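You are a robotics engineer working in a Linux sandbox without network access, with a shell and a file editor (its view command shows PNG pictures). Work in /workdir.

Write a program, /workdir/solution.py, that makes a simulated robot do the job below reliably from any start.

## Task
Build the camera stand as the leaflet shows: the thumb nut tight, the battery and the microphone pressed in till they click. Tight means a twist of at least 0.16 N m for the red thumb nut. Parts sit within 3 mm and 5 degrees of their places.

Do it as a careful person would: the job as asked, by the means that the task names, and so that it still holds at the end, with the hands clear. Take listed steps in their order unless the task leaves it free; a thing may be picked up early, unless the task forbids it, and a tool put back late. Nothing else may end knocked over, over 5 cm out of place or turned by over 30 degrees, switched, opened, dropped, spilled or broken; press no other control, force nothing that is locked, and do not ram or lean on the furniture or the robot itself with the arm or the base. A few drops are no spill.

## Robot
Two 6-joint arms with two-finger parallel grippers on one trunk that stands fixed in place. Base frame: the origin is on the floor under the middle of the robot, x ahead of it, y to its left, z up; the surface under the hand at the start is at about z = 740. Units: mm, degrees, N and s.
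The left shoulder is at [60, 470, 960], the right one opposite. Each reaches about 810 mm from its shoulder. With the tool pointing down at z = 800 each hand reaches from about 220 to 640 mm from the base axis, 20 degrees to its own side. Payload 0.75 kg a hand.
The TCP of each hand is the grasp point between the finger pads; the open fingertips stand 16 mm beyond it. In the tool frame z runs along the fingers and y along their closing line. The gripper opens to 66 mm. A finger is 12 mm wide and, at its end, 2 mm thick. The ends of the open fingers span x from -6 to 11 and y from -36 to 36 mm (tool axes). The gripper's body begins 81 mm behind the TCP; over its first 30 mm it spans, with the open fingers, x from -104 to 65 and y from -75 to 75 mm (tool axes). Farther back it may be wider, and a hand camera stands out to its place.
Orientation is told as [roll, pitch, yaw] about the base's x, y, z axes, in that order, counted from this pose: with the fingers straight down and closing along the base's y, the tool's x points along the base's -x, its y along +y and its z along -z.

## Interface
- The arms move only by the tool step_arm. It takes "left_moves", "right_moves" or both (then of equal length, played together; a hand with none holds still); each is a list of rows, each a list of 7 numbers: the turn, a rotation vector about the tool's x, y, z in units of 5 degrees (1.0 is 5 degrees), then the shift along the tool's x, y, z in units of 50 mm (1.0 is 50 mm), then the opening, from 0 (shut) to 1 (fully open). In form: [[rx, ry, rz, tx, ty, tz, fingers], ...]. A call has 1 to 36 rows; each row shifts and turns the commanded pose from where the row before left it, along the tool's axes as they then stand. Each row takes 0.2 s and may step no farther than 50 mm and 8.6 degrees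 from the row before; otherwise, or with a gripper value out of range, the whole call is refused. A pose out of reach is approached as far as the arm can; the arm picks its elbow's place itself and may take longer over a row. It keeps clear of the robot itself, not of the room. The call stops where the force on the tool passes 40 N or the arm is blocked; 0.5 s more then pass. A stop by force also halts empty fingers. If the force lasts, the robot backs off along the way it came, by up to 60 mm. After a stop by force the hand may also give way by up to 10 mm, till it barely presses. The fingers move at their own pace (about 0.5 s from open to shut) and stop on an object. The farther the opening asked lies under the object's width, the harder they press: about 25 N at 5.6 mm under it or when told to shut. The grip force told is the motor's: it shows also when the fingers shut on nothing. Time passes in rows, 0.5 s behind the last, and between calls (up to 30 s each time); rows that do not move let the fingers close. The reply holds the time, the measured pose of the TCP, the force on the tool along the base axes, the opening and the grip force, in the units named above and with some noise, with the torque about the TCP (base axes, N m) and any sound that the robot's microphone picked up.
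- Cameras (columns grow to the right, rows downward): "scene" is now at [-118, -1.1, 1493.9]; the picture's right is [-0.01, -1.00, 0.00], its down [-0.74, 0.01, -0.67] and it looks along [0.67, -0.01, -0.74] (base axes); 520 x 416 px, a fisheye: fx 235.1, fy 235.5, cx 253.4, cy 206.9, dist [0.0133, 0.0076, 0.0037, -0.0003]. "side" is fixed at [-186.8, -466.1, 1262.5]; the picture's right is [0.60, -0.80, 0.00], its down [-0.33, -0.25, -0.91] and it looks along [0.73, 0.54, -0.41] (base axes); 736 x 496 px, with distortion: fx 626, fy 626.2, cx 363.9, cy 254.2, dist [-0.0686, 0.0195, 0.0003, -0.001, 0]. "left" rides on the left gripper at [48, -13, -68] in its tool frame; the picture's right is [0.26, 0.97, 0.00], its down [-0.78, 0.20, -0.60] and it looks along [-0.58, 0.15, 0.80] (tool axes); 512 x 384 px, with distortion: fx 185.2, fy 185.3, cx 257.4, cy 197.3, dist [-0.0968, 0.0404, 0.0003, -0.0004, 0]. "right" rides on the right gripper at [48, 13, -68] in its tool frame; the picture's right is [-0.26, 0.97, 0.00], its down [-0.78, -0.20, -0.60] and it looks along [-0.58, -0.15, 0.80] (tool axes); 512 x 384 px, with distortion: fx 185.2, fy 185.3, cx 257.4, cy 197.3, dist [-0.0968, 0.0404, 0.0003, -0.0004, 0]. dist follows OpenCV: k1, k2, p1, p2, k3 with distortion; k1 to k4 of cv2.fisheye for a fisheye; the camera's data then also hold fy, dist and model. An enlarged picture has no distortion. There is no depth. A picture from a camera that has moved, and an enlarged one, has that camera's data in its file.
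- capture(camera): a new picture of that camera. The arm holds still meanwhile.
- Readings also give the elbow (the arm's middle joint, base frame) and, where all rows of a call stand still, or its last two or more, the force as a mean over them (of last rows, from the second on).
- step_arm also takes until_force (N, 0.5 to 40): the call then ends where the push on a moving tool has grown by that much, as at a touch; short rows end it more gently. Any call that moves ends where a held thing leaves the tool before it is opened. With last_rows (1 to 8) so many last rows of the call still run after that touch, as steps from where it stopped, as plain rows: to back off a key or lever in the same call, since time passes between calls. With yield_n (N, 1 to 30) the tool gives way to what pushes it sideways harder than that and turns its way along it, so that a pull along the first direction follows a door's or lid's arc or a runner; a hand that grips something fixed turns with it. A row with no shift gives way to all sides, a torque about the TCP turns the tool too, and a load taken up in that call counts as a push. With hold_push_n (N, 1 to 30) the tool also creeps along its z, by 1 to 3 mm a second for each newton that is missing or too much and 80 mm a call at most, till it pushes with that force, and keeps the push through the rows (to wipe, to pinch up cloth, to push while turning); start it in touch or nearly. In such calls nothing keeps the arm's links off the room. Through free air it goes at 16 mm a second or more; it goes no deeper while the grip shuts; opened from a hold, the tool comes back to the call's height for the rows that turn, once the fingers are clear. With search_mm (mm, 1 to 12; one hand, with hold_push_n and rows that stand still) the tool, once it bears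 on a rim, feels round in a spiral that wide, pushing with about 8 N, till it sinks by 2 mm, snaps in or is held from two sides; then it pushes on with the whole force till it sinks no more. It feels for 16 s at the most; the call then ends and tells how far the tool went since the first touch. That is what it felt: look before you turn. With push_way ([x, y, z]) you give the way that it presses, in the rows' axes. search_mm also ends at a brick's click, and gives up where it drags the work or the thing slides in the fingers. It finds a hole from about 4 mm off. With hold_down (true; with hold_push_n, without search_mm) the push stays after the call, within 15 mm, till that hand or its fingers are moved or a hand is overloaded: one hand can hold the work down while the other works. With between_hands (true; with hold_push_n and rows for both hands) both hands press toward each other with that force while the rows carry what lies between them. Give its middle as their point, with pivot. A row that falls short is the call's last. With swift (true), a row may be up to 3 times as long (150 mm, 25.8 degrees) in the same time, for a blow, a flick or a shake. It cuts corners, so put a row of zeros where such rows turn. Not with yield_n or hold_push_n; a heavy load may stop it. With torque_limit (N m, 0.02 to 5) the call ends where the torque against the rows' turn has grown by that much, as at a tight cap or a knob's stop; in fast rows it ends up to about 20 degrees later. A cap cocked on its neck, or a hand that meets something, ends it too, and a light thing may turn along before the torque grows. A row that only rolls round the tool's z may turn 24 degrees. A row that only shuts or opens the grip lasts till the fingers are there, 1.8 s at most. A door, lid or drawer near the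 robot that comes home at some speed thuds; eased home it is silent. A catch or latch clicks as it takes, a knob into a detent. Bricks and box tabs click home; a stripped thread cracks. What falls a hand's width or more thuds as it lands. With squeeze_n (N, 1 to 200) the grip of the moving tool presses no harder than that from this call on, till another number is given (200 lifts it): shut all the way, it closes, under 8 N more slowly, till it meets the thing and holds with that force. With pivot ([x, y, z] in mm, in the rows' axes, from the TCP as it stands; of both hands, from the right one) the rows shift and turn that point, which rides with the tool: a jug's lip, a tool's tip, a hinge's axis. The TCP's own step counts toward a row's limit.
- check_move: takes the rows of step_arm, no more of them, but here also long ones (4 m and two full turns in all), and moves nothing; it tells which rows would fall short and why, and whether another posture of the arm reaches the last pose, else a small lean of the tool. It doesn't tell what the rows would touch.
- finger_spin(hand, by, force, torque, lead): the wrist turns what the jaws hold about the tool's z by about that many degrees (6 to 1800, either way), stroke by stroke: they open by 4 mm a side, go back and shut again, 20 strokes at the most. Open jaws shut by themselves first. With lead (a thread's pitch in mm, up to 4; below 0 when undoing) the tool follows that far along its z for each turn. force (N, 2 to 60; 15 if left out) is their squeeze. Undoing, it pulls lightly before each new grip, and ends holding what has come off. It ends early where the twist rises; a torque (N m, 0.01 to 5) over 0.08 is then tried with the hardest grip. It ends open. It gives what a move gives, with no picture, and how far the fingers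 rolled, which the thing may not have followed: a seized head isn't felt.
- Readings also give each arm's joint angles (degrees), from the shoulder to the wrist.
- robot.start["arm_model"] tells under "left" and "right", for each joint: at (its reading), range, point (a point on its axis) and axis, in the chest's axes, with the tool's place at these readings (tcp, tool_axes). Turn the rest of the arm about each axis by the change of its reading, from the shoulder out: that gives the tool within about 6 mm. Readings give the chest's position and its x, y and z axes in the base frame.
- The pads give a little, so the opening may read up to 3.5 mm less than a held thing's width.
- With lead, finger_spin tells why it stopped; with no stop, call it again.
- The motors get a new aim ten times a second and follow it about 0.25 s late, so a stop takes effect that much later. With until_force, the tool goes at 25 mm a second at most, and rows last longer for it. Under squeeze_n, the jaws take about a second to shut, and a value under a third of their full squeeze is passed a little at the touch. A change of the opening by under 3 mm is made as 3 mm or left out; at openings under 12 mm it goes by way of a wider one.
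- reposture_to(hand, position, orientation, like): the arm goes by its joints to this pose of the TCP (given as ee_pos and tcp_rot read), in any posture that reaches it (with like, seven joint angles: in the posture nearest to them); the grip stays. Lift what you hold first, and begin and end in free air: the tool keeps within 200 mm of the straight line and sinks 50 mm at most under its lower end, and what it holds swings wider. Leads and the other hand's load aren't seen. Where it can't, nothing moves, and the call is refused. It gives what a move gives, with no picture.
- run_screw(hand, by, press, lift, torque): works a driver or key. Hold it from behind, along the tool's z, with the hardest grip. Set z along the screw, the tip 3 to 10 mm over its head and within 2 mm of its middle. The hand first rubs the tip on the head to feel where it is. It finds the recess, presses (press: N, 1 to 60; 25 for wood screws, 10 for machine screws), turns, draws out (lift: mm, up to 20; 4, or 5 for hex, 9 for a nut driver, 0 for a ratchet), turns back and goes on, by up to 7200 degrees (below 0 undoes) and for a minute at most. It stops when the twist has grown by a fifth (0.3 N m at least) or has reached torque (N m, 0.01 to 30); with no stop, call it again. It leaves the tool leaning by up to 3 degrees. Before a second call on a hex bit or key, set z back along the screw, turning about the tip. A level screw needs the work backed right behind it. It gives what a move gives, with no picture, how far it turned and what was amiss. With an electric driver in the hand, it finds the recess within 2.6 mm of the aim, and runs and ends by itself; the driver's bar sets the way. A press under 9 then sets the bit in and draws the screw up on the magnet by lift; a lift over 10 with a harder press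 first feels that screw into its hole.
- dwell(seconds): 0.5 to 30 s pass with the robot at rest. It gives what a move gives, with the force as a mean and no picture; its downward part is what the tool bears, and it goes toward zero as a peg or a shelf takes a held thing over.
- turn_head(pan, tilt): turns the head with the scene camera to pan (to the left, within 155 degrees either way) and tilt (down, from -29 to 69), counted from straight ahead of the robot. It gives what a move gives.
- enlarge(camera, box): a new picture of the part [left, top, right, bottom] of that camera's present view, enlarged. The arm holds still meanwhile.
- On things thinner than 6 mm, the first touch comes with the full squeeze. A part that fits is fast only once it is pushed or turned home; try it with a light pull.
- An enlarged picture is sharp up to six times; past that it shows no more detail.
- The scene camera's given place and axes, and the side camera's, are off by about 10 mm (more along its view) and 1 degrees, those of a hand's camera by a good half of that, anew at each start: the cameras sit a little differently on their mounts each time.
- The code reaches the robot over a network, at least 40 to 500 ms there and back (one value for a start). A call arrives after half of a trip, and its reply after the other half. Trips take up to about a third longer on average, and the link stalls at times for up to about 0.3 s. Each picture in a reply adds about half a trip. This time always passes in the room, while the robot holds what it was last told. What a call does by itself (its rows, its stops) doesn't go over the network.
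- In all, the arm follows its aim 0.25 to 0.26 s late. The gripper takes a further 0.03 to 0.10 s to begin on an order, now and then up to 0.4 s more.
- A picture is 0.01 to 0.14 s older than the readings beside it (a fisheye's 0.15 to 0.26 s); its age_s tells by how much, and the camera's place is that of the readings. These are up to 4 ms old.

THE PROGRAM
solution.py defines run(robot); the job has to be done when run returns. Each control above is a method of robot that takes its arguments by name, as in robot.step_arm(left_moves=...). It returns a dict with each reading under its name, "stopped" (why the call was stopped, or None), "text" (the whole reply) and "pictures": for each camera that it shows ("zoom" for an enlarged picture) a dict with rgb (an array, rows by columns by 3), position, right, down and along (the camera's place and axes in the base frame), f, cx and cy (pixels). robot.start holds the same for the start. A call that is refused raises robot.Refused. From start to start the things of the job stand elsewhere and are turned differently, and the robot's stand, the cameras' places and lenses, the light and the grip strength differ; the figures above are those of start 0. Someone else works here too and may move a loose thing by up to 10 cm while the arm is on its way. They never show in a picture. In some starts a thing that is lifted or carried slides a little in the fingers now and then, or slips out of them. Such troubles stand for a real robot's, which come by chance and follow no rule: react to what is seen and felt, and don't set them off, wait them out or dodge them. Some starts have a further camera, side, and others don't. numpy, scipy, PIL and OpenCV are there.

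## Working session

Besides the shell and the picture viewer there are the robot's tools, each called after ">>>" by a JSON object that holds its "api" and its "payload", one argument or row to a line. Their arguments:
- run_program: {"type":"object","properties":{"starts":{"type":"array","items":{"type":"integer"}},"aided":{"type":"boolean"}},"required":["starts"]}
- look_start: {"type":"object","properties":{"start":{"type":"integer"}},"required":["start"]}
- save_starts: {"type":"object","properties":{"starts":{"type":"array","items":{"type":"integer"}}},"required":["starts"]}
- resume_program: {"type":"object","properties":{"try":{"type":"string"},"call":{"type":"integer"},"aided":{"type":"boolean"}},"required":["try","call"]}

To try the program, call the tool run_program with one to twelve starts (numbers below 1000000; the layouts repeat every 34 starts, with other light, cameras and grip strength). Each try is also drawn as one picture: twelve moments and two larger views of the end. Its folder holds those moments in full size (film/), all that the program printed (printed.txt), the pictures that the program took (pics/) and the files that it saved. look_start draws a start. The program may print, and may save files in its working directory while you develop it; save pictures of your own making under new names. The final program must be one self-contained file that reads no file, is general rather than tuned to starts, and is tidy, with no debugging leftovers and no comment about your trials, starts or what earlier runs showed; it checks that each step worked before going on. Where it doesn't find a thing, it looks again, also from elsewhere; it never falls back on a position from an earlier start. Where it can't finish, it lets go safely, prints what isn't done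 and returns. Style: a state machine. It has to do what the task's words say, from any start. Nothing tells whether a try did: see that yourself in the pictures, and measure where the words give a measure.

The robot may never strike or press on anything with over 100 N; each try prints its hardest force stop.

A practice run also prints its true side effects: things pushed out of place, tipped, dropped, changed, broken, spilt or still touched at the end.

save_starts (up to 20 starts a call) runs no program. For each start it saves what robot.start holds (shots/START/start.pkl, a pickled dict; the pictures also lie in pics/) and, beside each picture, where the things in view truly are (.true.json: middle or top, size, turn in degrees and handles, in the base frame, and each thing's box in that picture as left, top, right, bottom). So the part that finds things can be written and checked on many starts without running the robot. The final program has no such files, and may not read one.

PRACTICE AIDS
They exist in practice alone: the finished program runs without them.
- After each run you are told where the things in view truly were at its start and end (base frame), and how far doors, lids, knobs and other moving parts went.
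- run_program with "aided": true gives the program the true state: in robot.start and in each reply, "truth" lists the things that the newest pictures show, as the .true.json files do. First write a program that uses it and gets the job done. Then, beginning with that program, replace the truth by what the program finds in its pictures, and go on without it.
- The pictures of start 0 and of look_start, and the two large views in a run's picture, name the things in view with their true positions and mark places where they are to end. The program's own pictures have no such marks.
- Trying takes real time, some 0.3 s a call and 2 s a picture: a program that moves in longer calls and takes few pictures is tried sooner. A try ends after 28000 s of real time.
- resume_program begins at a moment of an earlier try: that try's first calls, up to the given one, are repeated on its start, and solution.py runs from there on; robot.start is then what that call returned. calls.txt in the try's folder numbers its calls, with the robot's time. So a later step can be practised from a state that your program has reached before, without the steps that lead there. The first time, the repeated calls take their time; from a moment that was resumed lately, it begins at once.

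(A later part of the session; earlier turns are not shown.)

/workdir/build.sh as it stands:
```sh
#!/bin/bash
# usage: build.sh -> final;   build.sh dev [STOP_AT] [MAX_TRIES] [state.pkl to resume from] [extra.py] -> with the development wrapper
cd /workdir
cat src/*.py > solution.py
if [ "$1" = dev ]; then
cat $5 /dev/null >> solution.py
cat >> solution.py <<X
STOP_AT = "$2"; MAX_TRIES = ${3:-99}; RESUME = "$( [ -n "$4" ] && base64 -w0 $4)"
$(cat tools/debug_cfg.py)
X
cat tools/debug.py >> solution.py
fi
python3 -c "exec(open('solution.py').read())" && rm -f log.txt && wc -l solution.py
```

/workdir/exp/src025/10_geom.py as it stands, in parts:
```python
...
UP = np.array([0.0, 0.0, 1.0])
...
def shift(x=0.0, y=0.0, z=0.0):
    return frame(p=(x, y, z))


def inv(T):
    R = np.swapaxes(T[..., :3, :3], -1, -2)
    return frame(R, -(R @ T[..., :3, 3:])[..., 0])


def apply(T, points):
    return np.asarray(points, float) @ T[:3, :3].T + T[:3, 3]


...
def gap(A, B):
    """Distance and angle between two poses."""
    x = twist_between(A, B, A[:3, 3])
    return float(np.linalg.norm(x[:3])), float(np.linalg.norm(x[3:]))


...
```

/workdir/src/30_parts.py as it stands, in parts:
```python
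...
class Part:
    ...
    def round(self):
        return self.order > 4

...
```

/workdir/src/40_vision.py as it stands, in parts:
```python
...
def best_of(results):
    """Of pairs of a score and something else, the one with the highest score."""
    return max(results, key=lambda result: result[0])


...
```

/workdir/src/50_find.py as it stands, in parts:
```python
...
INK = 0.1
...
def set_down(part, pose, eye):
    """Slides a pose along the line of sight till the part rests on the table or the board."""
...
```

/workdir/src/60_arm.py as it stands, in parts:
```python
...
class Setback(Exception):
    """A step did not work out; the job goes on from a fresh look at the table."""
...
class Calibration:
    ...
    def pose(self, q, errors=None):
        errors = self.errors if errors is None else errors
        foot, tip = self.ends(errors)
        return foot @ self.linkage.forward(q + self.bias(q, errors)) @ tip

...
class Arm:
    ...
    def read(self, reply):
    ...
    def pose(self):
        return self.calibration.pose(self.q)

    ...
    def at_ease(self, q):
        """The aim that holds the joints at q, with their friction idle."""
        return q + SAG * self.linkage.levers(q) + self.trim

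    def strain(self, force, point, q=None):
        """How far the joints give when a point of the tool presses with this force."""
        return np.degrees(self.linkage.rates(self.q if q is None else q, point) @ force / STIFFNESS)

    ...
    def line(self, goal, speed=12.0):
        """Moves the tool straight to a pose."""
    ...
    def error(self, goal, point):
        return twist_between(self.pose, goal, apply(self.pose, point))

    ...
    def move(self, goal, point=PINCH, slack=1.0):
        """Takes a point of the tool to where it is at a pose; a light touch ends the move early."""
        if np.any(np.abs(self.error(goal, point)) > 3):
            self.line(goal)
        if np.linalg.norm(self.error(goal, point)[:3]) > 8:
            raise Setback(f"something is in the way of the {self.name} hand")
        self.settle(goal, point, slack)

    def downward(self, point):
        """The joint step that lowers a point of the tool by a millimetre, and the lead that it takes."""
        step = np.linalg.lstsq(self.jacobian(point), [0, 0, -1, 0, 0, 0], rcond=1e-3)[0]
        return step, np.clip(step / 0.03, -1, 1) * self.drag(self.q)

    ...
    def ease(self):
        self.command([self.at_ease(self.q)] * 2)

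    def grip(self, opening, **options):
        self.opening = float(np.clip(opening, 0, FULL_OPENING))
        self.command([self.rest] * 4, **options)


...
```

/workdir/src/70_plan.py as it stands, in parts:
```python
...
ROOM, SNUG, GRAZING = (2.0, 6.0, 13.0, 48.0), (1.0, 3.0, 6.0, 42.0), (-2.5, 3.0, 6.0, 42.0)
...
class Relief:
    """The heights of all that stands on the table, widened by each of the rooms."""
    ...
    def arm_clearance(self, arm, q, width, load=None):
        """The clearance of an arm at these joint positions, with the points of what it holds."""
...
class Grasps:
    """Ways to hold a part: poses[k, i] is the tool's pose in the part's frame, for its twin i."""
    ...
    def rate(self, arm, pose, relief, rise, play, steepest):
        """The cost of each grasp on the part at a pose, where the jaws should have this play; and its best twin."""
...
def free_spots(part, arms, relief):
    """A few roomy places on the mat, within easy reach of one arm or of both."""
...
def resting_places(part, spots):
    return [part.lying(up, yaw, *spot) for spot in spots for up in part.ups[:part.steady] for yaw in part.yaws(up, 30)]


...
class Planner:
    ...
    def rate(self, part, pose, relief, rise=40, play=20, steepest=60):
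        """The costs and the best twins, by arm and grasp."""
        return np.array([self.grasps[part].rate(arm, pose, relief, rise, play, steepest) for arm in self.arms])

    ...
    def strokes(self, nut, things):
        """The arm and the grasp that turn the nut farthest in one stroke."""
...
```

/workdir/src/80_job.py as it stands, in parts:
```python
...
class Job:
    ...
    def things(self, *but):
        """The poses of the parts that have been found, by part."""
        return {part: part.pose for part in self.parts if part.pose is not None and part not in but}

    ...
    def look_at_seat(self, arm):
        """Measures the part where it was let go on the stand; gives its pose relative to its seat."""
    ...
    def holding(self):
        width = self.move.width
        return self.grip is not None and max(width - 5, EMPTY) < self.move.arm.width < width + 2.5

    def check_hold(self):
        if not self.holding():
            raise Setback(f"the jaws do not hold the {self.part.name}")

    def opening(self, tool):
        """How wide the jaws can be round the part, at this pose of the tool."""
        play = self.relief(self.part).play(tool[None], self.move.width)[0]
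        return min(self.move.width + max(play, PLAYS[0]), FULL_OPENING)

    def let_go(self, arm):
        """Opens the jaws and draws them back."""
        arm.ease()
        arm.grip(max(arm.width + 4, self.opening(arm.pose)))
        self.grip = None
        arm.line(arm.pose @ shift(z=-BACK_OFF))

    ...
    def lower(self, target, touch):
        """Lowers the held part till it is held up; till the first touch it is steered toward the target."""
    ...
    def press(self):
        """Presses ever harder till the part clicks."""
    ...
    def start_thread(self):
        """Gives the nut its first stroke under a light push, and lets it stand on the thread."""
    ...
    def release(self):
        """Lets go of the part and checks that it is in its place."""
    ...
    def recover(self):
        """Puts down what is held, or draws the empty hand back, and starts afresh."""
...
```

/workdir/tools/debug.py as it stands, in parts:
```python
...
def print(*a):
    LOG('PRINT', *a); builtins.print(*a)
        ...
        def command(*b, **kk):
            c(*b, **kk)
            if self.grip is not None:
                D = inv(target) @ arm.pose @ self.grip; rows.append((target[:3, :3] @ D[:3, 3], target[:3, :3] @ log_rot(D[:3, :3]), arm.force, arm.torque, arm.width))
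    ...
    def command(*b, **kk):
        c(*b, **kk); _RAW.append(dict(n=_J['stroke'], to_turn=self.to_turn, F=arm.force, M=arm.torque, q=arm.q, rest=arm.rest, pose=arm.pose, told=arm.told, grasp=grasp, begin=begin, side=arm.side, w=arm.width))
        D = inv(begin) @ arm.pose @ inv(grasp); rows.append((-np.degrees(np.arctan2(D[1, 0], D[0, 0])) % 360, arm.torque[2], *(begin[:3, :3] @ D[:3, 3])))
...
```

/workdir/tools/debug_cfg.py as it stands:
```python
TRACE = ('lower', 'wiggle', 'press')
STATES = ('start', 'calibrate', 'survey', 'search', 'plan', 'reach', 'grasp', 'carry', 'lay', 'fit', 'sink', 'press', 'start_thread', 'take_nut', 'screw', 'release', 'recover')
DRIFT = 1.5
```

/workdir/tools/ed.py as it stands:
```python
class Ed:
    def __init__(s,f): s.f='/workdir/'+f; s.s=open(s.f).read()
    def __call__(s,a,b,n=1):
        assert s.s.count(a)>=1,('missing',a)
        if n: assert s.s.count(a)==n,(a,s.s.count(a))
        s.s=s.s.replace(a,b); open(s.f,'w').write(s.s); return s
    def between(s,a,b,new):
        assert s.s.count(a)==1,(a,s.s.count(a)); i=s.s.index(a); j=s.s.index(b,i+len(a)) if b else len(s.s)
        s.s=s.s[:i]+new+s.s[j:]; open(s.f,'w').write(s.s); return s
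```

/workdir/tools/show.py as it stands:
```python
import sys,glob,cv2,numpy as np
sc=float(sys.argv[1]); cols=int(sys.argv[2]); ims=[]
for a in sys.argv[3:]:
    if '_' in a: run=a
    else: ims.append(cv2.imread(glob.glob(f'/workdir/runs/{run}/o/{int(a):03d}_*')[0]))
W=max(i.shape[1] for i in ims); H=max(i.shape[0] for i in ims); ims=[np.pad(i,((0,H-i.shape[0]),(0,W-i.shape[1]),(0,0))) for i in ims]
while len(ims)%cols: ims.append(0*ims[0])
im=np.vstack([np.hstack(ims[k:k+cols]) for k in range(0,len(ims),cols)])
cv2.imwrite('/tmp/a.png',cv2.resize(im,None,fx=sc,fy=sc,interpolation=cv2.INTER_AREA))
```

```bash
cd /workdir; python3 - <<'EOF'
exec(open('tools/ed.py').read())
e=Ed('src/60_arm.py')
e('''        if np.linalg.norm(self.error(goal, point)[:3]) > 8:
''','''        x, y, z = self.error(goal, point)[:3]
        if np.hypot(x, y) > 8 or not -8 < z < 15:
''')
e=Ed('src/30_parts.py')
e('[((0, 0, 21), Y, 26), ((0, 0, 21), X, 56),','[((0, 0, 23), Y, 26), ((0, 0, 23), X, 56),')
e=Ed('src/80_job.py')
e('''        self.rig.clicked = False
        for number''','''        for number''')
e('''        self.grip, part.pose = inv(self.move.grasp), None
        self.check_hold()
        arm.line(shift(z=part.rise) @ arm.pose)
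        self.check_hold()
''','''        self.grip, self.move.origin, part.pose = inv(self.move.grasp), part.pose, None
        self.rig.clicked = False
        self.lift()
''')
e('''    def height(self, target):''','''    def lift(self):
        """Lifts the held part clear of where it is; one that is fast gets no more than a light pull."""
        arm, start = self.move.arm, self.move.arm.pose
        self.check_hold()
        arm.line(shift(z=20) @ start)
        if arm.pose[2, 3] < start[2, 3] + 4:
            self.let_go(arm)
            raise Setback(f"the {self.part.name} is stuck")
        arm.line(shift(z=self.part.rise) @ start)
        self.check_hold()

    def height(self, target):''')
e.between('    def press(self):','    def start_thread(self):','''    def press(self):
        """Presses the part in till it clicks; if it does not, once more with a fresh and higher grip."""
        arm, target = self.move.arm, self.move.target
        if not self.push_home(target):
            arm.grip(self.opening(arm.pose))
            arm.move(shift(z=3) @ target @ self.move.grasp, slack=2)
            arm.grip(0)
            self.grip = inv(arm.pose) @ shift(z=1) @ target
            self.check_hold()
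            if not (self.rig.clicked or self.push_home(target)):
                self.part.ink[0] -= INK
                raise Setback(f"the {self.part.name} does not click")
        return self.release

''')
e('''    def stroke(self, grasp''','''    def push_home(self, target):
        """Presses ever harder on the held part, and eases off again; tells whether it has clicked."""
        arm, tip = self.move.arm, self.grip[:3, 3]
        down, lead = arm.downward(tip)
        aim = arm.at_ease(arm.q) + 3 * down + lead
        for force in range(4, 42, 3):
            arm.command([aim + arm.strain(-force * UP, tip)] * 3)
            if self.rig.clicked or np.linalg.norm(arm.force) > 35 or self.height(target) < -13:
                break
        arm.command([arm.rest] * 2)
        arm.command([aim - lead] * 2)
        arm.ease()
        return self.rig.clicked

    def stroke(self, grasp''')
e.between('        if self.holding() and not part.threaded and move.failures < 3:','        if not arm.parked and move.failures < 5:','''        if self.holding() and not part.threaded:
            arm.ease()
            if part.fastening == "click" and self.rig.clicked:
                return self.release
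            if move.failures < 4:
                self.lift()
                self.move = self.planner.laying(move, inv(self.grip), self.things(part))
                return self.carry
            self.set_down()
''')
e('''    def wiggle(self, target, force):''','''    def set_down(self):
        """Lowers the held part onto whatever is under it."""
        arm, relief = self.move.arm, self.relief()
        drop = relief.arm_clearance(arm, arm.q[None], arm.width, apply(self.grip, self.part.dabs))[0]
        arm.line(shift(z=-max(drop, 0)) @ arm.pose)
        self.lower(shift(z=-40) @ arm.pose @ self.grip, np.inf)

    def wiggle(self, target, force):''')
e('move.failures < 5','move.failures < 6')
e=Ed('src/70_plan.py')
e('self.failures, self.looks, self.torques = 0, 0, []','self.origin, self.failures, self.looks, self.torques = None, 0, 0, []')
e.between('    def laying(self, move, grasp, things):','    def strokes(self','''    def laying(self, move, grasp, things):
        """The easiest way to put a held part down on the mat, or else back where it came from."""
        part, arm, laying = move.part, move.arm, copy.copy(move)
        laying.grasp, laying.target, laying.final = grasp, move.origin, False
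        grasps = Grasps([part.twins @ grasp], [move.width], [0])
        for room in (move.room, GRAZING):
            relief = Relief(things, room)
            for_places = [(grasps.rate(arm, place, relief, 40, 20, 85), place)
                          for place in resting_places(part, free_spots(part, [arm, arm], relief))]
            options = [(-cost[0], place @ part.twins[twin[0]]) for (cost, twin), place in for_places if cost[0] < np.inf]
            if options:
                laying.target, laying.room = best_of(options)[1], room
                break
        return laying

''')
e('for_places','rated',2)
e=Ed('tools/debug.py')
e("j.move.final, j.move.room)","j.move.final, j.move.room), origin=j.move and j.move.origin")
e("    j.start = getattr","    if st['move']: j.move.origin = st.get('origin')\n    j.start = getattr")
EOF
sed -i "s/TRACE = ('lower', 'wiggle', 'press')/TRACE = ('lower', 'wiggle', 'push_home')/" tools/debug_cfg.py; sed -n '/    def recover/,$p' src/80_job.py; sed -n '/    def release/,/    def recover/p' src/80_job.py
```

```text
    def recover(self):
        """Puts down what is held, or draws the empty hand back, and starts afresh."""
        move, part = self.move, self.part
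        if move is None:
            return self.survey
        arm = move.arm
        move.failures += 1
        self.planner.blame(move)
        if self.holding() and not part.threaded:
            arm.ease()
            if part.fastening == "click" and self.rig.clicked:
                return self.release
            if move.failures < 4:
                self.lift()
                self.move = self.planner.laying(move, inv(self.grip), self.things(part))
                return self.carry
            self.set_down()
        if not arm.parked and move.failures < 6:
            self.let_go(arm)
        return self.survey


def run(robot):
    Job(robot).run()
    def release(self):
        """Lets go of the part and checks that it is in its place."""
        arm, part = self.move.arm, self.part
        if self.grip is not None:
            part.pose = arm.pose @ self.grip
        self.let_go(arm)
        distance, angle = gap(shift(*part.anchor), self.look_at_seat(arm) @ shift(*part.anchor))
        if max(distance / 3, angle / 4) > (2.5 if part.fastening else 1):
            raise Setback(f"the {part.name} does not sit right")
        part.pose, part.seated = part.place(), True
        return self.survey

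    def recover(self):
```

```bash
cd /workdir; python3 - <<'EOF'
exec(open('tools/ed.py').read())
e=Ed('src/80_job.py')
e.between('    def release(self):','    def recover(self):','''    def release(self):
        """Lets go of the part and, unless its click has told so, checks that it is in its place."""
        arm, part = self.move.arm, self.part
        if self.grip is not None:
            part.pose = arm.pose @ self.grip
        self.let_go(arm)
        if part.fastening != "click":
            distance, angle = gap(shift(*part.anchor), self.look_at_seat(arm) @ shift(*part.anchor))
            if distance > 3 or angle > (8 if part.threaded else 4):
                raise Setback(f"the {part.name} does not sit right")
        part.pose, part.seated = part.place(), True
        return self.survey

''')
EOF
grep -h "at seat" runs/030_*/log.txt | awk '{print}' | wc -l; for f in runs/030_start*/log.txt; do awk '/== release/{p=$5} /== survey/{p=""} /at seat/ && p{sub(/.*off /,""); sub(/ to turn.*/,""); print p, $0}' $f; done | python3 -c "
import sys,numpy as np
S={}
for l in sys.stdin: S.setdefault(l.split()[0],[]).append(np.array(l[l.index('[')+1:l.index(']')].split(),float))
for k,v in S.items(): v=np.array(v); print(k,len(v),'dist',np.linalg.norm(v[:,:3],axis=1).max().round(1),'z',v[:,2].min(),v[:,2].max(),'ang',np.linalg.norm(v[:,3:],axis=1).max().round(1))
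"; ./build.sh dev none
```

```text
130
battery 10 dist 2.9 z 0.4 2.8 ang 2.0
column 10 dist 1.5 z -0.9 1.4 ang 1.1
arm 10 dist 2.8 z -2.0 -1.0 ang 1.7
thumb 10 dist 2.1 z 0.4 1.6 ang 0.9
counterweight 10 dist 1.7 z -0.6 1.5 ang 1.4
ring 10 dist 1.3 z -0.2 0.5 ang 1.0
camera 10 dist 0.6 z -0.3 0.5 ang 1.7
microphone 10 dist 0.6 z -0.4 0.5 ang 2.0
2554 solution.py
```

>>> {"api": "run_program", "payload": {
  "starts": [6,21,24,25,26,27,28,29,30,31]
}}

```text
start 6: the program ran to its end; ended at 1845 s after 759 calls; force stops 0; side effects: none; picture: runs/031_start6/film.png
truly, at the start (base frame, mm): square column middle [598.0, 322.0, 836.0], turned -90.0 degrees; black arm middle [521.0, 195.0, 767.0], turned 0.0 degrees; steel counterweight middle [408.0, -445.0, 758.0], turned 135.0 degrees; ring light middle [585.0, -265.0, 758.0], turned -90.0 degrees; blue camera middle [377.0, -295.0, 770.0], turned 58.0 degrees; orange battery middle [530.0, 313.0, 762.0], turned 77.0 degrees; red thumb nut middle [357.0, -81.0, 747.0], turned 101.0 degrees; microphone middle [418.0, -378.0, 761.0], turned -24.0 degrees; steel foot middle [518.0, -37.0, 771.0], turned -90.0 degrees; project board middle [523.0, -40.0, 759.0], turned -90.0 degrees
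truly, at the end (base frame, mm): square column middle [518.0, 4.0, 846.0], turned -90.0 degrees; black arm middle [520.0, -47.0, 916.0], turned -89.0 degrees; steel counterweight middle [518.0, 65.0, 921.0], turned -97.0 degrees; ring light middle [521.0, -106.0, 913.0], turned -59.0 degrees; blue camera middle [522.0, -107.0, 912.0], turned 91.0 degrees; orange battery middle [517.0, 67.0, 772.0], turned -90.0 degrees; red thumb nut middle [519.0, 3.0, 929.0], turned 168.0 degrees; microphone middle [522.0, -108.0, 950.0], turned -105.0 degrees
Setback: the column is stuck.
Setback: the arm is not where it was.
Setback: the right arm was stopped: stopped in row 7 (right hand): the held thing left the tool; the commanded pose is now the measured one.
seated ['foot', 'batt', 'colu', 'arm', 'thum', 'coun', 'ring', 'came', 'micr'] tries [0, 1, 2, 2, 2, 2, 1, 1, 1] real 3020

start 21: the program ran to its end; ended at 2105 s after 791 calls; force stops 0; side effects: none; picture: runs/031_start21/film.png
truly, at the start (base frame, mm): square column middle [548.0, 322.0, 836.0], turned -90.0 degrees; black arm middle [356.0, 259.0, 767.0], turned -107.0 degrees; steel counterweight middle [400.0, -314.0, 761.0], turned 155.0 degrees; ring light middle [567.0, -280.0, 758.0], turned -95.0 degrees; blue camera middle [600.0, -90.0, 770.0], turned 22.0 degrees; orange battery middle [605.0, 313.0, 762.0], turned 3.0 degrees; red thumb nut middle [282.0, -213.0, 747.0], turned -170.0 degrees; microphone middle [580.0, -158.0, 761.0], turned 77.0 degrees; steel foot middle [468.0, -37.0, 771.0], turned -90.0 degrees; project board middle [473.0, -40.0, 759.0], turned -90.0 degrees
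truly, at the end (base frame, mm): square column middle [469.0, 4.0, 846.0], turned 90.0 degrees; black arm middle [471.0, -48.0, 916.0], turned -89.0 degrees; steel counterweight middle [469.0, 64.0, 921.0], turned -69.0 degrees; ring light middle [471.0, -107.0, 913.0], turned 14.0 degrees; blue camera middle [472.0, -108.0, 912.0], turned -89.0 degrees; orange battery middle [468.0, 67.0, 772.0], turned -90.0 degrees; red thumb nut middle [470.0, 3.0, 929.0], turned 91.0 degrees; microphone middle [472.0, -109.0, 950.0], turned -98.0 degrees
Setback: the battery lies otherwise than it seemed.
seated ['foot', 'batt', 'colu', 'arm', 'thum', 'coun', 'ring', 'came', 'micr'] tries [0, 4, 1, 1, 2, 1, 1, 1, 1] real 3221

start 24: the program ran to its end; ended at 1964 s after 717 calls; force stops 0; side effects: none; picture: runs/031_start24/film.png
truly, at the start (base frame, mm): square column middle [548.0, 322.0, 836.0], turned -90.0 degrees; black arm middle [418.0, 286.0, 767.0], turned -90.0 degrees; steel counterweight middle [338.0, -226.0, 761.0], turned 83.0 degrees; ring light middle [542.0, -296.0, 758.0], turned 101.0 degrees; blue camera middle [272.0, -87.0, 761.0], turned -60.0 degrees; orange battery middle [315.0, 50.0, 760.0], turned 138.0 degrees; red thumb nut middle [428.0, -335.0, 756.0], turned 162.0 degrees; microphone middle [492.0, -469.0, 752.0], turned 12.0 degrees; steel foot middle [468.0, -37.0, 771.0], turned -90.0 degrees; project board middle [473.0, -40.0, 759.0], turned -90.0 degrees
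truly, at the end (base frame, mm): square column middle [468.0, 3.0, 846.0], turned -90.0 degrees; black arm middle [470.0, -49.0, 916.0], turned -89.0 degrees; steel counterweight middle [468.0, 64.0, 921.0], turned -157.0 degrees; ring light middle [471.0, -108.0, 913.0], turned -70.0 degrees; blue camera middle [472.0, -108.0, 913.0], turned 91.0 degrees; orange battery middle [467.0, 66.0, 772.0], turned -90.0 degrees; red thumb nut middle [469.0, 2.0, 929.0], turned -55.0 degrees; microphone middle [472.0, -109.0, 950.0], turned -79.0 degrees
seated ['foot', 'batt', 'colu', 'arm', 'thum', 'coun', 'ring', 'came', 'micr'] tries [0, 1, 1, 1, 2, 1, 1, 2, 1] real 3073

start 25: the simulator could not run this start; take another

start 26: the program ran to its end; ended at 1649 s after 686 calls; force stops 0; side effects: none; picture: runs/031_start26/film.png
truly, at the start (base frame, mm): square column middle [548.0, 522.0, 836.0], turned -90.0 degrees; black arm middle [424.0, 522.0, 767.0], turned -89.0 degrees; steel counterweight middle [289.0, -32.0, 752.0], turned -173.0 degrees; ring light middle [535.0, -65.0, 758.0], turned -90.0 degrees; blue camera middle [495.0, -196.0, 770.0], turned -173.0 degrees; orange battery middle [607.0, 523.0, 762.0], turned -90.0 degrees; red thumb nut middle [602.0, -219.0, 756.0], turned 180.0 degrees; microphone middle [487.0, -277.0, 752.0], turned -71.0 degrees; steel foot middle [468.0, 163.0, 771.0], turned -90.0 degrees; project board middle [473.0, 160.0, 759.0], turned -90.0 degrees
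truly, at the end (base frame, mm): square column middle [469.0, 204.0, 846.0], turned -90.0 degrees; black arm middle [469.0, 152.0, 916.0], turned -90.0 degrees; steel counterweight middle [469.0, 264.0, 921.0], turned -65.0 degrees; ring light middle [469.0, 93.0, 913.0], turned -100.0 degrees; blue camera middle [470.0, 93.0, 912.0], turned -90.0 degrees; orange battery middle [469.0, 267.0, 772.0], turned -90.0 degrees; red thumb nut middle [469.0, 203.0, 929.0], turned -4.0 degrees; microphone middle [470.0, 92.0, 950.0], turned -134.0 degrees
seated ['foot', 'batt', 'colu', 'arm', 'thum', 'coun', 'ring', 'came', 'micr'] tries [0, 2, 1, 1, 3, 1, 1, 1, 1] real 2724

start 27: the program ran to its end; ended at 1581 s after 657 calls; force stops 0; side effects: none; picture: runs/031_start27/film.png
truly, at the start (base frame, mm): square column middle [548.0, 472.0, 836.0], turned -90.0 degrees; black arm middle [347.0, 477.0, 767.0], turned 90.0 degrees; steel counterweight middle [293.0, -72.0, 752.0], turned -12.0 degrees; ring light middle [535.0, -115.0, 758.0], turned -90.0 degrees; blue camera middle [300.0, 116.0, 761.0], turned 117.0 degrees; orange battery middle [586.0, 571.0, 753.0], turned -104.0 degrees; red thumb nut middle [502.0, -267.0, 756.0], turned -44.0 degrees; microphone middle [350.0, -132.0, 761.0], turned -134.0 degrees; steel foot middle [468.0, 113.0, 771.0], turned -90.0 degrees; project board middle [473.0, 110.0, 759.0], turned -90.0 degrees
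truly, at the end (base frame, mm): square column middle [469.0, 154.0, 846.0], turned -90.0 degrees; black arm middle [469.0, 102.0, 916.0], turned -90.0 degrees; steel counterweight middle [469.0, 214.0, 921.0], turned -56.0 degrees; ring light middle [468.0, 44.0, 913.0], turned -143.0 degrees; blue camera middle [469.0, 42.0, 912.0], turned -90.0 degrees; orange battery middle [469.0, 217.0, 772.0], turned -90.0 degrees; red thumb nut middle [469.0, 153.0, 929.0], turned 26.0 degrees; microphone middle [469.0, 41.0, 950.0], turned -170.0 degrees
seated ['foot', 'batt', 'colu', 'arm', 'thum', 'coun', 'ring', 'came', 'micr'] tries [0, 1, 1, 1, 3, 1, 1, 1, 1] real 2649

start 28: the program ran to its end; ended at 1721 s after 712 calls; force stops 0; side effects: none; picture: runs/031_start28/film.png
truly, at the start (base frame, mm): square column middle [548.0, 522.0, 836.0], turned -90.0 degrees; black arm middle [471.0, 395.0, 767.0], turned 0.0 degrees; steel counterweight middle [532.0, -232.0, 761.0], turned 107.0 degrees; ring light middle [543.0, -83.0, 758.0], turned 25.0 degrees; blue camera middle [292.0, 219.0, 761.0], turned 173.0 degrees; orange battery middle [432.0, 548.0, 762.0], turned -117.0 degrees; red thumb nut middle [341.0, -205.0, 756.0], turned -122.0 degrees; microphone middle [304.0, -156.0, 752.0], turned 3.0 degrees; steel foot middle [468.0, 163.0, 771.0], turned -90.0 degrees; project board middle [473.0, 160.0, 759.0], turned -90.0 degrees; leaflet middle [780.0, 113.0, 873.0], turned -100.0 degrees
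truly, at the end (base frame, mm): square column middle [469.0, 204.0, 846.0], turned -90.0 degrees; black arm middle [468.0, 152.0, 916.0], turned -90.0 degrees; steel counterweight middle [469.0, 264.0, 921.0], turned 156.0 degrees; ring light middle [468.0, 93.0, 913.0], turned -18.0 degrees; blue camera middle [468.0, 93.0, 912.0], turned 90.0 degrees; orange battery middle [469.0, 267.0, 772.0], turned 90.0 degrees; red thumb nut middle [468.0, 203.0, 929.0], turned -101.0 degrees; microphone middle [468.0, 92.0, 950.0], turned -159.0 degrees
seated ['foot', 'batt', 'colu', 'arm', 'thum', 'coun', 'ring', 'came', 'micr'] tries [0, 1, 1, 1, 3, 2, 1, 1, 1] real 2807

start 29: the program ran to its end; ended at 1924 s after 728 calls; force stops 0; side effects: none; picture: runs/031_start29/film.png
truly, at the start (base frame, mm): square column middle [548.0, 422.0, 836.0], turned -90.0 degrees; black arm middle [471.0, 295.0, 767.0], turned 0.0 degrees; steel counterweight middle [397.0, -343.0, 759.0], turned 8.0 degrees; ring light middle [562.0, -148.0, 758.0], turned -5.0 degrees; blue camera middle [535.0, -372.0, 761.0], turned -66.0 degrees; orange battery middle [617.0, 426.0, 762.0], turned 64.0 degrees; red thumb nut middle [308.0, -119.0, 747.0], turned -6.0 degrees; microphone middle [292.0, -305.0, 752.0], turned 119.0 degrees; steel foot middle [468.0, 63.0, 771.0], turned -90.0 degrees; project board middle [473.0, 60.0, 759.0], turned -90.0 degrees
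truly, at the end (base frame, mm): square column middle [469.0, 103.0, 846.0], turned 180.0 degrees; black arm middle [470.0, 52.0, 916.0], turned -90.0 degrees; steel counterweight middle [469.0, 164.0, 921.0], turned 40.0 degrees; ring light middle [469.0, -7.0, 913.0], turned -55.0 degrees; blue camera middle [470.0, -8.0, 912.0], turned 90.0 degrees; orange battery middle [469.0, 166.0, 772.0], turned 90.0 degrees; red thumb nut middle [469.0, 102.0, 929.0], turned -30.0 degrees; microphone middle [470.0, -9.0, 950.0], turned -82.0 degrees
Setback: the jaws do not hold the column.
Setback: the left arm was stopped: stopped in row 6 (left hand): the held thing left the tool; the commanded pose is now the measured one.
seated ['foot', 'batt', 'colu', 'arm', 'thum', 'coun', 'ring', 'came', 'micr'] tries [0, 2, 2, 2, 2, 2, 1, 1, 1] real 2986

start 30: the simulator could not run this start; take another

start 31: the program ran to its end; ended at 2038 s after 685 calls; force stops 0; side effects: none; picture: runs/031_start31/film.png
truly, at the start (base frame, mm): square column middle [498.0, 372.0, 836.0], turned -90.0 degrees; black arm middle [421.0, 245.0, 767.0], turned 0.0 degrees; steel counterweight middle [314.0, -442.0, 752.0], turned -31.0 degrees; ring light middle [485.0, -215.0, 758.0], turned -90.0 degrees; blue camera middle [598.0, -357.0, 761.0], turned 117.0 degrees; orange battery middle [577.0, 360.0, 761.0], turned 64.0 degrees; red thumb nut middle [369.0, -331.0, 756.0], turned -45.0 degrees; microphone middle [309.0, -196.0, 761.0], turned -62.0 degrees; steel foot middle [418.0, 13.0, 771.0], turned -90.0 degrees; project board middle [423.0, 10.0, 759.0], turned -90.0 degrees
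truly, at the end (base frame, mm): square column middle [419.0, 54.0, 846.0], turned 0.0 degrees; black arm middle [420.0, 2.0, 916.0], turned -89.0 degrees; steel counterweight middle [419.0, 115.0, 921.0], turned -44.0 degrees; ring light middle [420.0, -56.0, 913.0], turned 98.0 degrees; blue camera middle [421.0, -58.0, 912.0], turned -89.0 degrees; orange battery middle [419.0, 117.0, 772.0], turned 90.0 degrees; red thumb nut middle [420.0, 52.0, 929.0], turned 87.0 degrees; microphone middle [421.0, -59.0, 950.0], turned -82.0 degrees
Setback: the microphone is not seen in the jaws.
Setback: the microphone is not seen in the jaws.
Setback: the microphone is not seen in the jaws.
Setback: the microphone is not seen in the jaws.
seated ['foot', 'batt', 'colu', 'arm', 'thum', 'coun', 'ring', 'came', 'micr'] tries [0, 1, 1, 1, 2, 1, 1, 1, 2] real 3175
```

```bash
cd /workdir; ls runs | tail -9 | tr '\n' ' '; echo; awk '/== plan column/{f=1} f{print} /== recover/{if(f)exit}' runs/031_start6/log.txt | grep -v survey | cut -c1-170 | tail -16; echo ------; awk '/== plan micro/{f=1} f{print}' runs/031_start31/log.txt | grep -v -E "weigh#0|survey|settle" | sed -E 's/(hand|foot|batte|colum|arm|thumb|count|ring |camer)\[[^]]*\] ?//g' | cut -c1-200 | head -48
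```

```text
031_start24 031_start25 031_start26 031_start27 031_start28 031_start29 031_start30 031_start31 031_start6 
 255.7 1113 == plan column call 56
 255.7 1116   move column left cost 1.6  w 20 final tilts 35 35 [  3.  48.  64.  37.  71. -95.] [ 37.  57.  44.  31.  61. -59.]
 255.7 1116 == reach column call 56
 276.8 1129   fit#30 hand[-0.2  1.2  0.5 -0.5 -0.2 -0.3] foot[ 0.3 -0.2 -0.  -0.  -0.  -0.1] brd 0.71/0.71 foot 0.91/0.85
 276.8 1130   weigh#31 column 0.52 [ 75.4 363.5   7.9] t0.7 y2 moved 1.9 2.4
 276.8 1130   fit#32 hand[-0.1  0.1  0.2  0.  -0.   0. ] part[-0.1 -0.9 -0.2 -0.1 -0.1 -0. ] colu 0.58/0.48
 276.8 1130   weigh#33 column 0.50 [ 75.3 362.8   8.7] t0.1 y2 moved 0.0 0.0
 281.6 1136   fit#34 hand[0.4 0.1 0.5 0.2 0.1 0.1] foot[ 0.5  0.  -0.  -0.   0.  -0.1] brd 0.73/0.70 foot 0.92/0.84
 281.6 1138   weigh#35 column 0.66 [ 75.  364.3   9.1] t1.3 y4 moved 1.5 2.4
 281.6 1138   fit#36 part[ 0.2 -0.5  0.1  0.3  0.2  0.5] colu 0.73/0.70
 281.6 1139   weigh#37 column 0.69 [ 75.5 362.4   9.1] t0.3 y5 moved 0.0 0.0
 292.4 1144   settle l from [ 1.7 -0.7  0.3 -0.  -0.1  0.1] to [ 0.4 -0.3 -0.7  0.2  0.  -0.4] calls 2
 292.4 1144 == grasp column call 63
 302.6 1159 PRINT Setback: the column is stuck.
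 302.6 1159 == recover column call 68
------
1735.8 2842 == plan microphone call 430
1735.8 2863   move microphone right cost 10.3  w 3.4 RELAY [ -23.  -230.2   21. ] t90.0 y117 tilts 12 10 [ 41.  21. 127.  21.  23. -68.] [ 41.  32. 103. -13.  44. 113.]
1735.8 2863 == reach microphone call 430
1779.4 2884   fit#128 brd 0.93/0.93 foot 0.81/0.68 arm 0.59/0.40
1779.4 2885   weigh#129 microphone 0.48 [-109.9 -236.7   19.4] t88.1 y-140 moved 1.4 1.9
1779.4 2886   fit#130 part[ 0.1 -0.7 -0.   0.1  0.  -0.2] micr 0.73/0.68
1779.4 2886   weigh#131 microphone 0.47 [-110.  -237.4   20.8] t89.9 y-85 moved 0.0 0.0
1787.6 2892   fit#132 brd 0.92/0.91 foot 0.86/0.85 batt 0.52/0.49
1787.6 2892   weigh#133 microphone 0.49 [-109.8 -237.    20. ] t88.9 y-89 moved 1.0 1.1
1787.6 2893   fit#134 part[ 0.1 -0.4 -0.   0.1  0.  -0.4] micr 0.73/0.65
1787.6 2893   weigh#135 microphone 0.51 [-110.1 -237.5   20.8] t89.9 y-80 moved 0.0 0.0
1798.1 2899 == grasp microphone call 437
1805.5 2907   width 2.2
1805.5 2907 == carry microphone call 440
1818.8 2919   fit#136 brd 0.93/0.84
1818.8 2920   fit#137  brd 0.93/0.83
1818.8 2920 PRINT Setback: the microphone is not seen in the jaws.
1818.8 2920 == recover microphone call 442
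1828.4 2926 == carry microphone call 445
1831.8 2935   fit#138 brd 0.93/0.84
1831.8 2936   fit#139  brd 0.93/0.84
1831.8 2936 PRINT Setback: the microphone is not seen in the jaws.
1831.8 2936 == recover microphone call 446
1842.0 2943 == carry microphone call 449
1846.0 2949   fit#140 brd 0.93/0.84
1846.0 2949   fit#141  brd 0.93/0.84
1846.0 2949 PRINT Setback: the microphone is not seen in the jaws.
1846.0 2949 == recover microphone call 450
1856.0 2957 == carry microphone call 453
1859.5 2963   fit#142 brd 0.93/0.83
1859.5 2963   fit#143  brd 0.93/0.83
1859.5 2963 PRINT Setback: the microphone is not seen in the jaws.
1859.5 2963 == recover microphone call 454
1875.9 2984     force r [-8.6 -6.3 22.9] tips at [ -18.7 -232.5    9.9]
1877.6 2984     lower z 36.8 35.1 32.9 31.5 31.2 31.2 31.1 | Fz 2 1 3 6 16 18 23
1877.6 2984       end [ 2.2  1.7 31.1] [ 0.2 -0.4  0.1] F [-8.6 -6.3 22.9] M [-0.27  0.26  0.07] w 2.2
1895.5 3016   find microphone 0.59 [ -21.8 -227.    18.9] t87.3 y174
1895.5 3017 == plan microphone call 468
1895.5 3018   move microphone right cost 2.8  w 24.0 final tilts 42 45 [ 11.  41. 100.  47.  59.  40.] [ 38.  20.  89.  47.  46. -74.]
1895.5 3018 == reach microphone call 468
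1927.2 3035   fit#145 brd 0.93/0.86 foot 0.77/0.63
1927.2 3035   weigh#146 microphone 0.50 [ -22.  -227.3   20.8] t89.7 y-152 moved 1.9 2.4
1927.2 3035   fit#147  micr 0.70/0.63
1927.2 3036   weigh#148 microphone 0.50 [ -22.  -227.2   20.9] t90.0 y122 moved 0.0 0.0
1933.5 3041   fit#149 brd 0.94/0.88 foot 0.93/0.87
1933.5 3041   weigh#150 microphone 0.51 [ -22.  -227.4   20.6] t89.7 y-153 moved 0.3 0.2
1933.5 3041   fit#151  micr 0.71/0.65
1933.5 3041   weigh#152 microphone 0.50 [ -22.  -227.4   20.8] t89.8 y127 moved 0.0 0.0
```

```bash
cd /workdir; python3 tools/show.py 0.7 2 031_start31 133 136 137 031_start6 37; sed -n '/    def look_at_held/,/    def look_closely/p' src/80_job.py | head -30; awk '$1>=302 && $1<=420' runs/031_start6/log.txt | grep -E "move|width|PRINT|find col|weigh#0 col" | cut -c1-160; grep -h -E "heard" runs/031_*/log.txt | sed 's/.*heard/heard/' | sort | uniq -c
```

```text
    def look_at_held(self):
        """Measures how the part sits in the jaws; gives the pose that it is to take."""
        arm, part, final = self.move.arm, self.part, self.move.final
        pose = arm.pose @ self.grip
        views = self.views_at_stand(arm, pose) if final else self.hand_views(arm, apply(pose, part.corners))
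        slid = twist_between(inv(self.move.grasp), self.grip, PINCH) * [1, 0, 1, 0, 1, 0]
        guess, best = twist(slid, PINCH) @ inv(self.move.grasp), (0.0, None, None)
        for mm, degrees in ((2.5, 4), (7, 15)):
            bodies = self.bodies(part)
            held = bodies[part] = Body(part.mesh, arm.pose @ guess, ("hand", "grip"))
            doubt = spread((mm, 0.8, mm), (part.sway, degrees, 0.8))
            priors = {"grip": carried(doubt, arm.pose @ shift(*PINCH), pose[:3, 3])}
            fit = self.locate(arm, views, bodies, pose[:3, 3], priors, ("grip",) + part.chain()[1:-1] * final)
            if fit.matched(held)[0] > best[0]:
                target = bodies[part.base].pose @ part.seat if final else self.move.target
                best = fit.matched(held)[0], inv(arm.pose) @ held.pose, target
            if best[0] > 0.5:
                break
        if best[0] < 0.25:
            raise Setback(f"the {part.name} is not seen in the jaws")
        self.grip = best[1]
        if part is self.battery and final and print_on(arm.pose @ self.grip, views, []) + part.ink[0] < -INK / 3:
            part.ink[0] = -INK
            raise Setback("the battery's label is not up")
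        return part.nearest_twin(best[2], self.move.target)

    def look_closely(self, arm, doubt):
 302.6 1159 PRINT Setback: the column is stuck.
 317.3 1218   find column 0.49 [ 93.6 374.3  19. ] t89.8 y149
 317.3 1244   find column 0.67 [ 76.4 362.3   9. ] t0.2 y91
 317.3 1246   weigh#0 ring light 0.88 [  61.2 -225.4    9.3] t0.2 y2 moved 1.1 0.1
 317.3 1247   weigh#0 arm 0.79 [-52.7 234.1  10.4] t0.4 y-0 moved 0.8 0.4
 317.3 1247   weigh#0 camera 0.58 [-145.1 -256.2    9.2] t0.8 y58 moved 0.2 0.1
 317.3 1249   weigh#0 battery 0.48 [ -4.6 106.9  19.2] t1.4 y-1 moved 0.5 1.6
 317.3 1250   weigh#0 thumb nut 0.80 [-165.9  -41.6    0.6] t1.3 y3 moved 0.5 0.3
 317.3 1251   weigh#0 microphone 0.54 [ -79.3 -354.7   21.2] t90.0 y-161 moved 3.1 0.1
 317.3 1252   weigh#0 counterweight 0.76 [-114.1 -402.3    5.5] t20.5 y1 moved 0.5 1.5
 317.3 1259   move column left cost 2.3  w 20 final tilts 35 35 [  3.  48.  64.  37.  71. -93.] [ 37.  58.  43.  31.  62. -58.]
 386.6 1282   weigh#40 column 0.53 [ 75.5 363.4   7.4] t1.5 y92 moved 2.1 1.6
 386.6 1283   weigh#42 column 0.48 [ 75.5 361.7   8.7] t0.2 y92 moved 0.0 0.0
 393.3 1289   weigh#44 column 0.69 [ 75.1 363.8   9.2] t1.2 y94 moved 2.2 3.1
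 393.3 1290   weigh#46 column 0.71 [ 75.5 362.3   9.2] t0.3 y95 moved 0.0 0.0
 407.2 1304   width 19.2
 415.8 1319   held: off [ 2.1 -1.5 54.9 -0.4 -0.4  1.6] target moved [-0.5 -0.2  0.   0.   0.   0.2] grip [-0.9 -0.   0.8 -1.5 -0.6 -1.5] w 19.2
     16 heard: snap']
```

View /tmp/a.png

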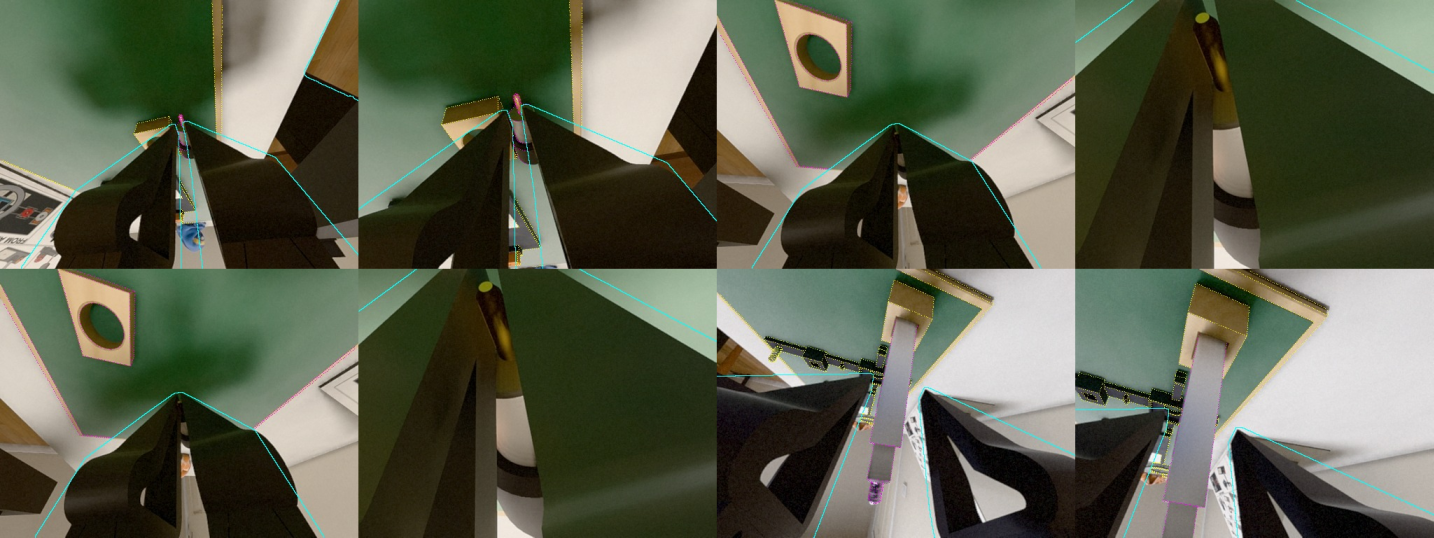

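```bash
cd /workdir; python3 - <<'EOF'
exec(open('tools/ed.py').read())
e=Ed('src/80_job.py')
e('''        if best[0] < 0.25:
            raise Setback(f"the {part.name} is not seen in the jaws")
''','''        if best[0] < 0.25:
            if final:
                raise Setback(f"the {part.name} is not seen in the jaws")
            return self.move.target
''')
e('arm.line(shift(z=20) @ start)','arm.line(shift(z=20 if self.part.fastening else 35) @ start)')
e('''            distance, angle = gap(shift(*part.anchor), self.look_at_seat(arm) @ shift(*part.anchor))
''','''            on_axis = shift(z=part.anchor[2])
            distance, angle = gap(on_axis, self.look_at_seat(arm) @ on_axis)
''')
EOF
for s in 6 21 24 28; do echo "-- $s"; awk '/^.*== (plan|take_nut|release) /{st=$4" "$5} /fit#/ && / arm\[| foot\[/{f="";a="";c=""; if(match($0,/foot\[[^]]*\]/))f=substr($0,RSTART,RLENGTH); if(match($0,/ arm\[[^]]*\]/))a=substr($0,RSTART,RLENGTH); if(match($0,/colum\[[^]]*\]/))c=substr($0,RSTART,RLENGTH); if(st!=last && st ~ /release/ && a!=""){print $1,st,f,c,a; last=st}} /at seat/ && st=="release arm"{print}' runs/031_start$s/log.txt | tr -s ' ' | cut -c1-170; grep -E "  move (arm|thumb)" runs/031_start$s/log.txt | cut -c1-140; done
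```

```text
-- 6
 667.0 1637 at seat: off [-0.2 -0.2 -1. 0.3 0.9 -0.2] to turn 2160
1314.9 release thumb foot[ 0.2 -0.7 0. 0. 0. 0.1] colum[ 0.5 -2.3 0.1 0.8 0.2 -0. ] arm[ 0.1 0. 0.1 0.6 -0.7 -0.2]
1509.3 release counterweight foot[ 0.1 -0.3 -0. -0. -0. -0. ] colum[-0.1 1.3 -0.2 -0.5 -0.1 -0.1] arm[ 0.2 -0.2 -0.2 -0.7 0.1 -0.1]
1628.5 release ring foot[ 0.4 -0.9 -0. 0. 0. -0.2] colum[ 0. -0.2 0.2 0.1 0.1 -0.1] arm[-0.3 0.1 -0.1 0.3 0.2 -0.2]
1727.0 release camera foot[ 0.4 -0.8 -0.1 0. 0. -0. ] colum[ 1. -2. -1.5 0.9 0.4 0.1] arm[0.2 0.2 0.1 0. 0.2 0.1]
 489.8 1429   move arm left cost 2.8  w 30 final tilts 40 40 [ 45.  36. 110. -82.  28. -56.] [ 36.  51.  46.  36.  64. 120.]
 540.3 1520   move arm left cost 3.4  w 30 final tilts 40 40 [ 44.  42.  97. -70.  30. -71.] [ 36.  51.  46.  36.  64. 120.]
 684.4 1658   move thumb nut right cost 1.9  w 30 final tilts 34 35 [ 67.  42.  94. -51.  47. 115.] [47. 44. 52. -4. 50.  4.]
 811.7 1773   move thumb nut left cost -4.4  w 30 final tilts 45 45 [ 57.  54.  36. -42.  72.  75.] [ 57.  54.  36. -42.  72.  75.]
-- 21
 897.9 1829 at seat: off [-0. -0.4 -1.5 0.1 1.1 -0.3] to turn 2160
1565.8 release thumb foot[-0. -0.9 0. 0.1 0. 0.1] colum[ 0.2 -2.3 0.5 0.8 0.1 -0.3] arm[ 0.1 0.1 0.1 0.5 -0.2 -0.2]
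1727.5 release counterweight foot[-0.2 -0.7 0. 0. 0. 0. ] colum[-0.3 1.5 -0.5 -0.6 0.1 0.4] arm[-0.1 0.1 -0.9 -0.9 0.8 0.3]
1839.9 release ring foot[ 0.3 -0.8 -0.1 0. -0. -0.1] colum[ 1.7 -0.7 -0.2 0.2 0.2 0.6] arm[ 0.9 0.1 0.7 -0.2 -0.9 0.5]
1964.2 release camera foot[-0.2 -0.6 -0.1 0. 0. -0. ] colum[ 0.8 -1.8 -1. 0.8 0.2 0.2] arm[ 0.5 -0.2 0.6 -0.1 0.6 0.4]
 759.5 1721   move arm left cost 1.0  w 30 final tilts 25 25 [  15.   25.  123.   38.   39. -125.] [ 44.  46.  49.  17.  67. -50.]
 915.3 1848   move thumb nut right cost 1.3  w 30 final tilts 26 25 [  34.   30.  116.   34.   52. -141.] [48. 40. 54.  2. 61.  5.]
1056.3 1973   move thumb nut left cost -4.6  w 30 final tilts 35 35 [ 60.  51.  38. -35.  78.  73.] [ 60.  51.  38. -35.  78.  73.]
-- 24
 579.8 1481 at seat: off [-0.1 -0.5 -1.4 0.1 1.2 -0.4] to turn 2160
1270.2 release thumb foot[-0.6 -1.2 0. 0. 0.1 0.2] colum[-0.1 -2.2 0.2 0.8 -0.1 -0.1] arm[-0.1 -0.3 0.2 0.7 -0.7 -0.4]
1433.3 release counterweight foot[-0.3 0.4 0. 0. 0. 0.2] colum[-0. 1.3 -0.5 -0.6 0.1 0.4] arm[-0.3 0. -0.7 -0.5 -0.6 0.5]
1582.8 release ring foot[ 1.1 0.2 -0. 0. 0. 0.2] colum[ 1.5 -0.3 0. 0.2 0.2 0.6] arm[ 1.3 0.1 0.8 -0.2 0.2 0.7]
1823.7 release camera foot[-0.9 -0.4 -0. 0. 0. -0.5] colum[ 1.4 -1.6 -1.3 0.8 0.3 0.3] arm[ 1.5 0.1 -0.1 0.3 -1.2 0.6]
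 459.4 1351   move arm left cost 1.0  w 30 final tilts 25 25 [   9.   27.  118.   40.   37. -118.] [ 44.  46.  48.  18.  68. -53.]
 603.4 1533   move thumb nut right cost 1.3  w 30 final tilts 25 25 [ 32.  35. 102. -26.  57. 138.] [51. 40. 55. -4. 58.  6.]
 748.5 1663   move thumb nut right cost -4.6  w 30 final tilts 35 35 [ 40.  52.  36.  32.  78. -74.] [ 40.  52.  36.  32.  78. -74.]
-- 28
 470.0 1385 at seat: off [-0.6 0.2 -1.3 0.1 1.1 -0. ] to turn 2160
1104.5 release thumb foot[ 0.6 -0.7 0. 0. 0. -0.1] colum[-0.8 -2.4 0.5 0.9 -0.2 -0. ] arm[ 0.3 0. 0.5 0.6 0.7 -0.1]
1306.0 release counterweight foot[ 0.1 0.6 -0. -0. -0. 0.2] colum[ 0.4 1.4 -0.3 -0.6 0. -0.3] arm[ 0.5 0.1 -0.5 -0.8 0.2 -0.5]
1433.8 release ring foot[ 0.5 0.3 -0. 0. 0. 0.1] colum[-1. -0.6 -0. 0.2 -0.1 -0.3] arm[-1.1 0.1 0.4 0. 0.4 -0.6]
1558.6 release camera foot[ 0.8 0.6 -0.1 0. 0. 0.3] colum[-0.2 -1.8 -1.2 0.8 0.2 -0.3] arm[-0.8 0.1 -0.5 0.4 0.7 -0.3]
 375.3 1275   move arm left cost 0.1  w 30 final tilts 0 0 [ 12.  27. 113.  -1.  44.  15.] [ 33.  31.  71.  -1.  81. -55.]
 486.7 1413   move thumb nut right cost 4.7  w 30 RELAY [-120. -170.    9.] t0.0 y-15 tilts 1 0 [ 40.  27. 113.  12.  38. -65.] [ 55.  51.  
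 579.3 1517   move thumb nut left cost 0.4  w 30 final tilts 0 0 [  58.   57.   53.   -1.   73. -135.] [  33.   29.   71.   -1.   83. -130.]
 719.8 1640   move thumb nut left cost -5.8  w 30 final tilts 5 5 [ 32.  26.  76.   1.  78. 164.] [ 32.  26.  76.   1.  78. 164.]
```

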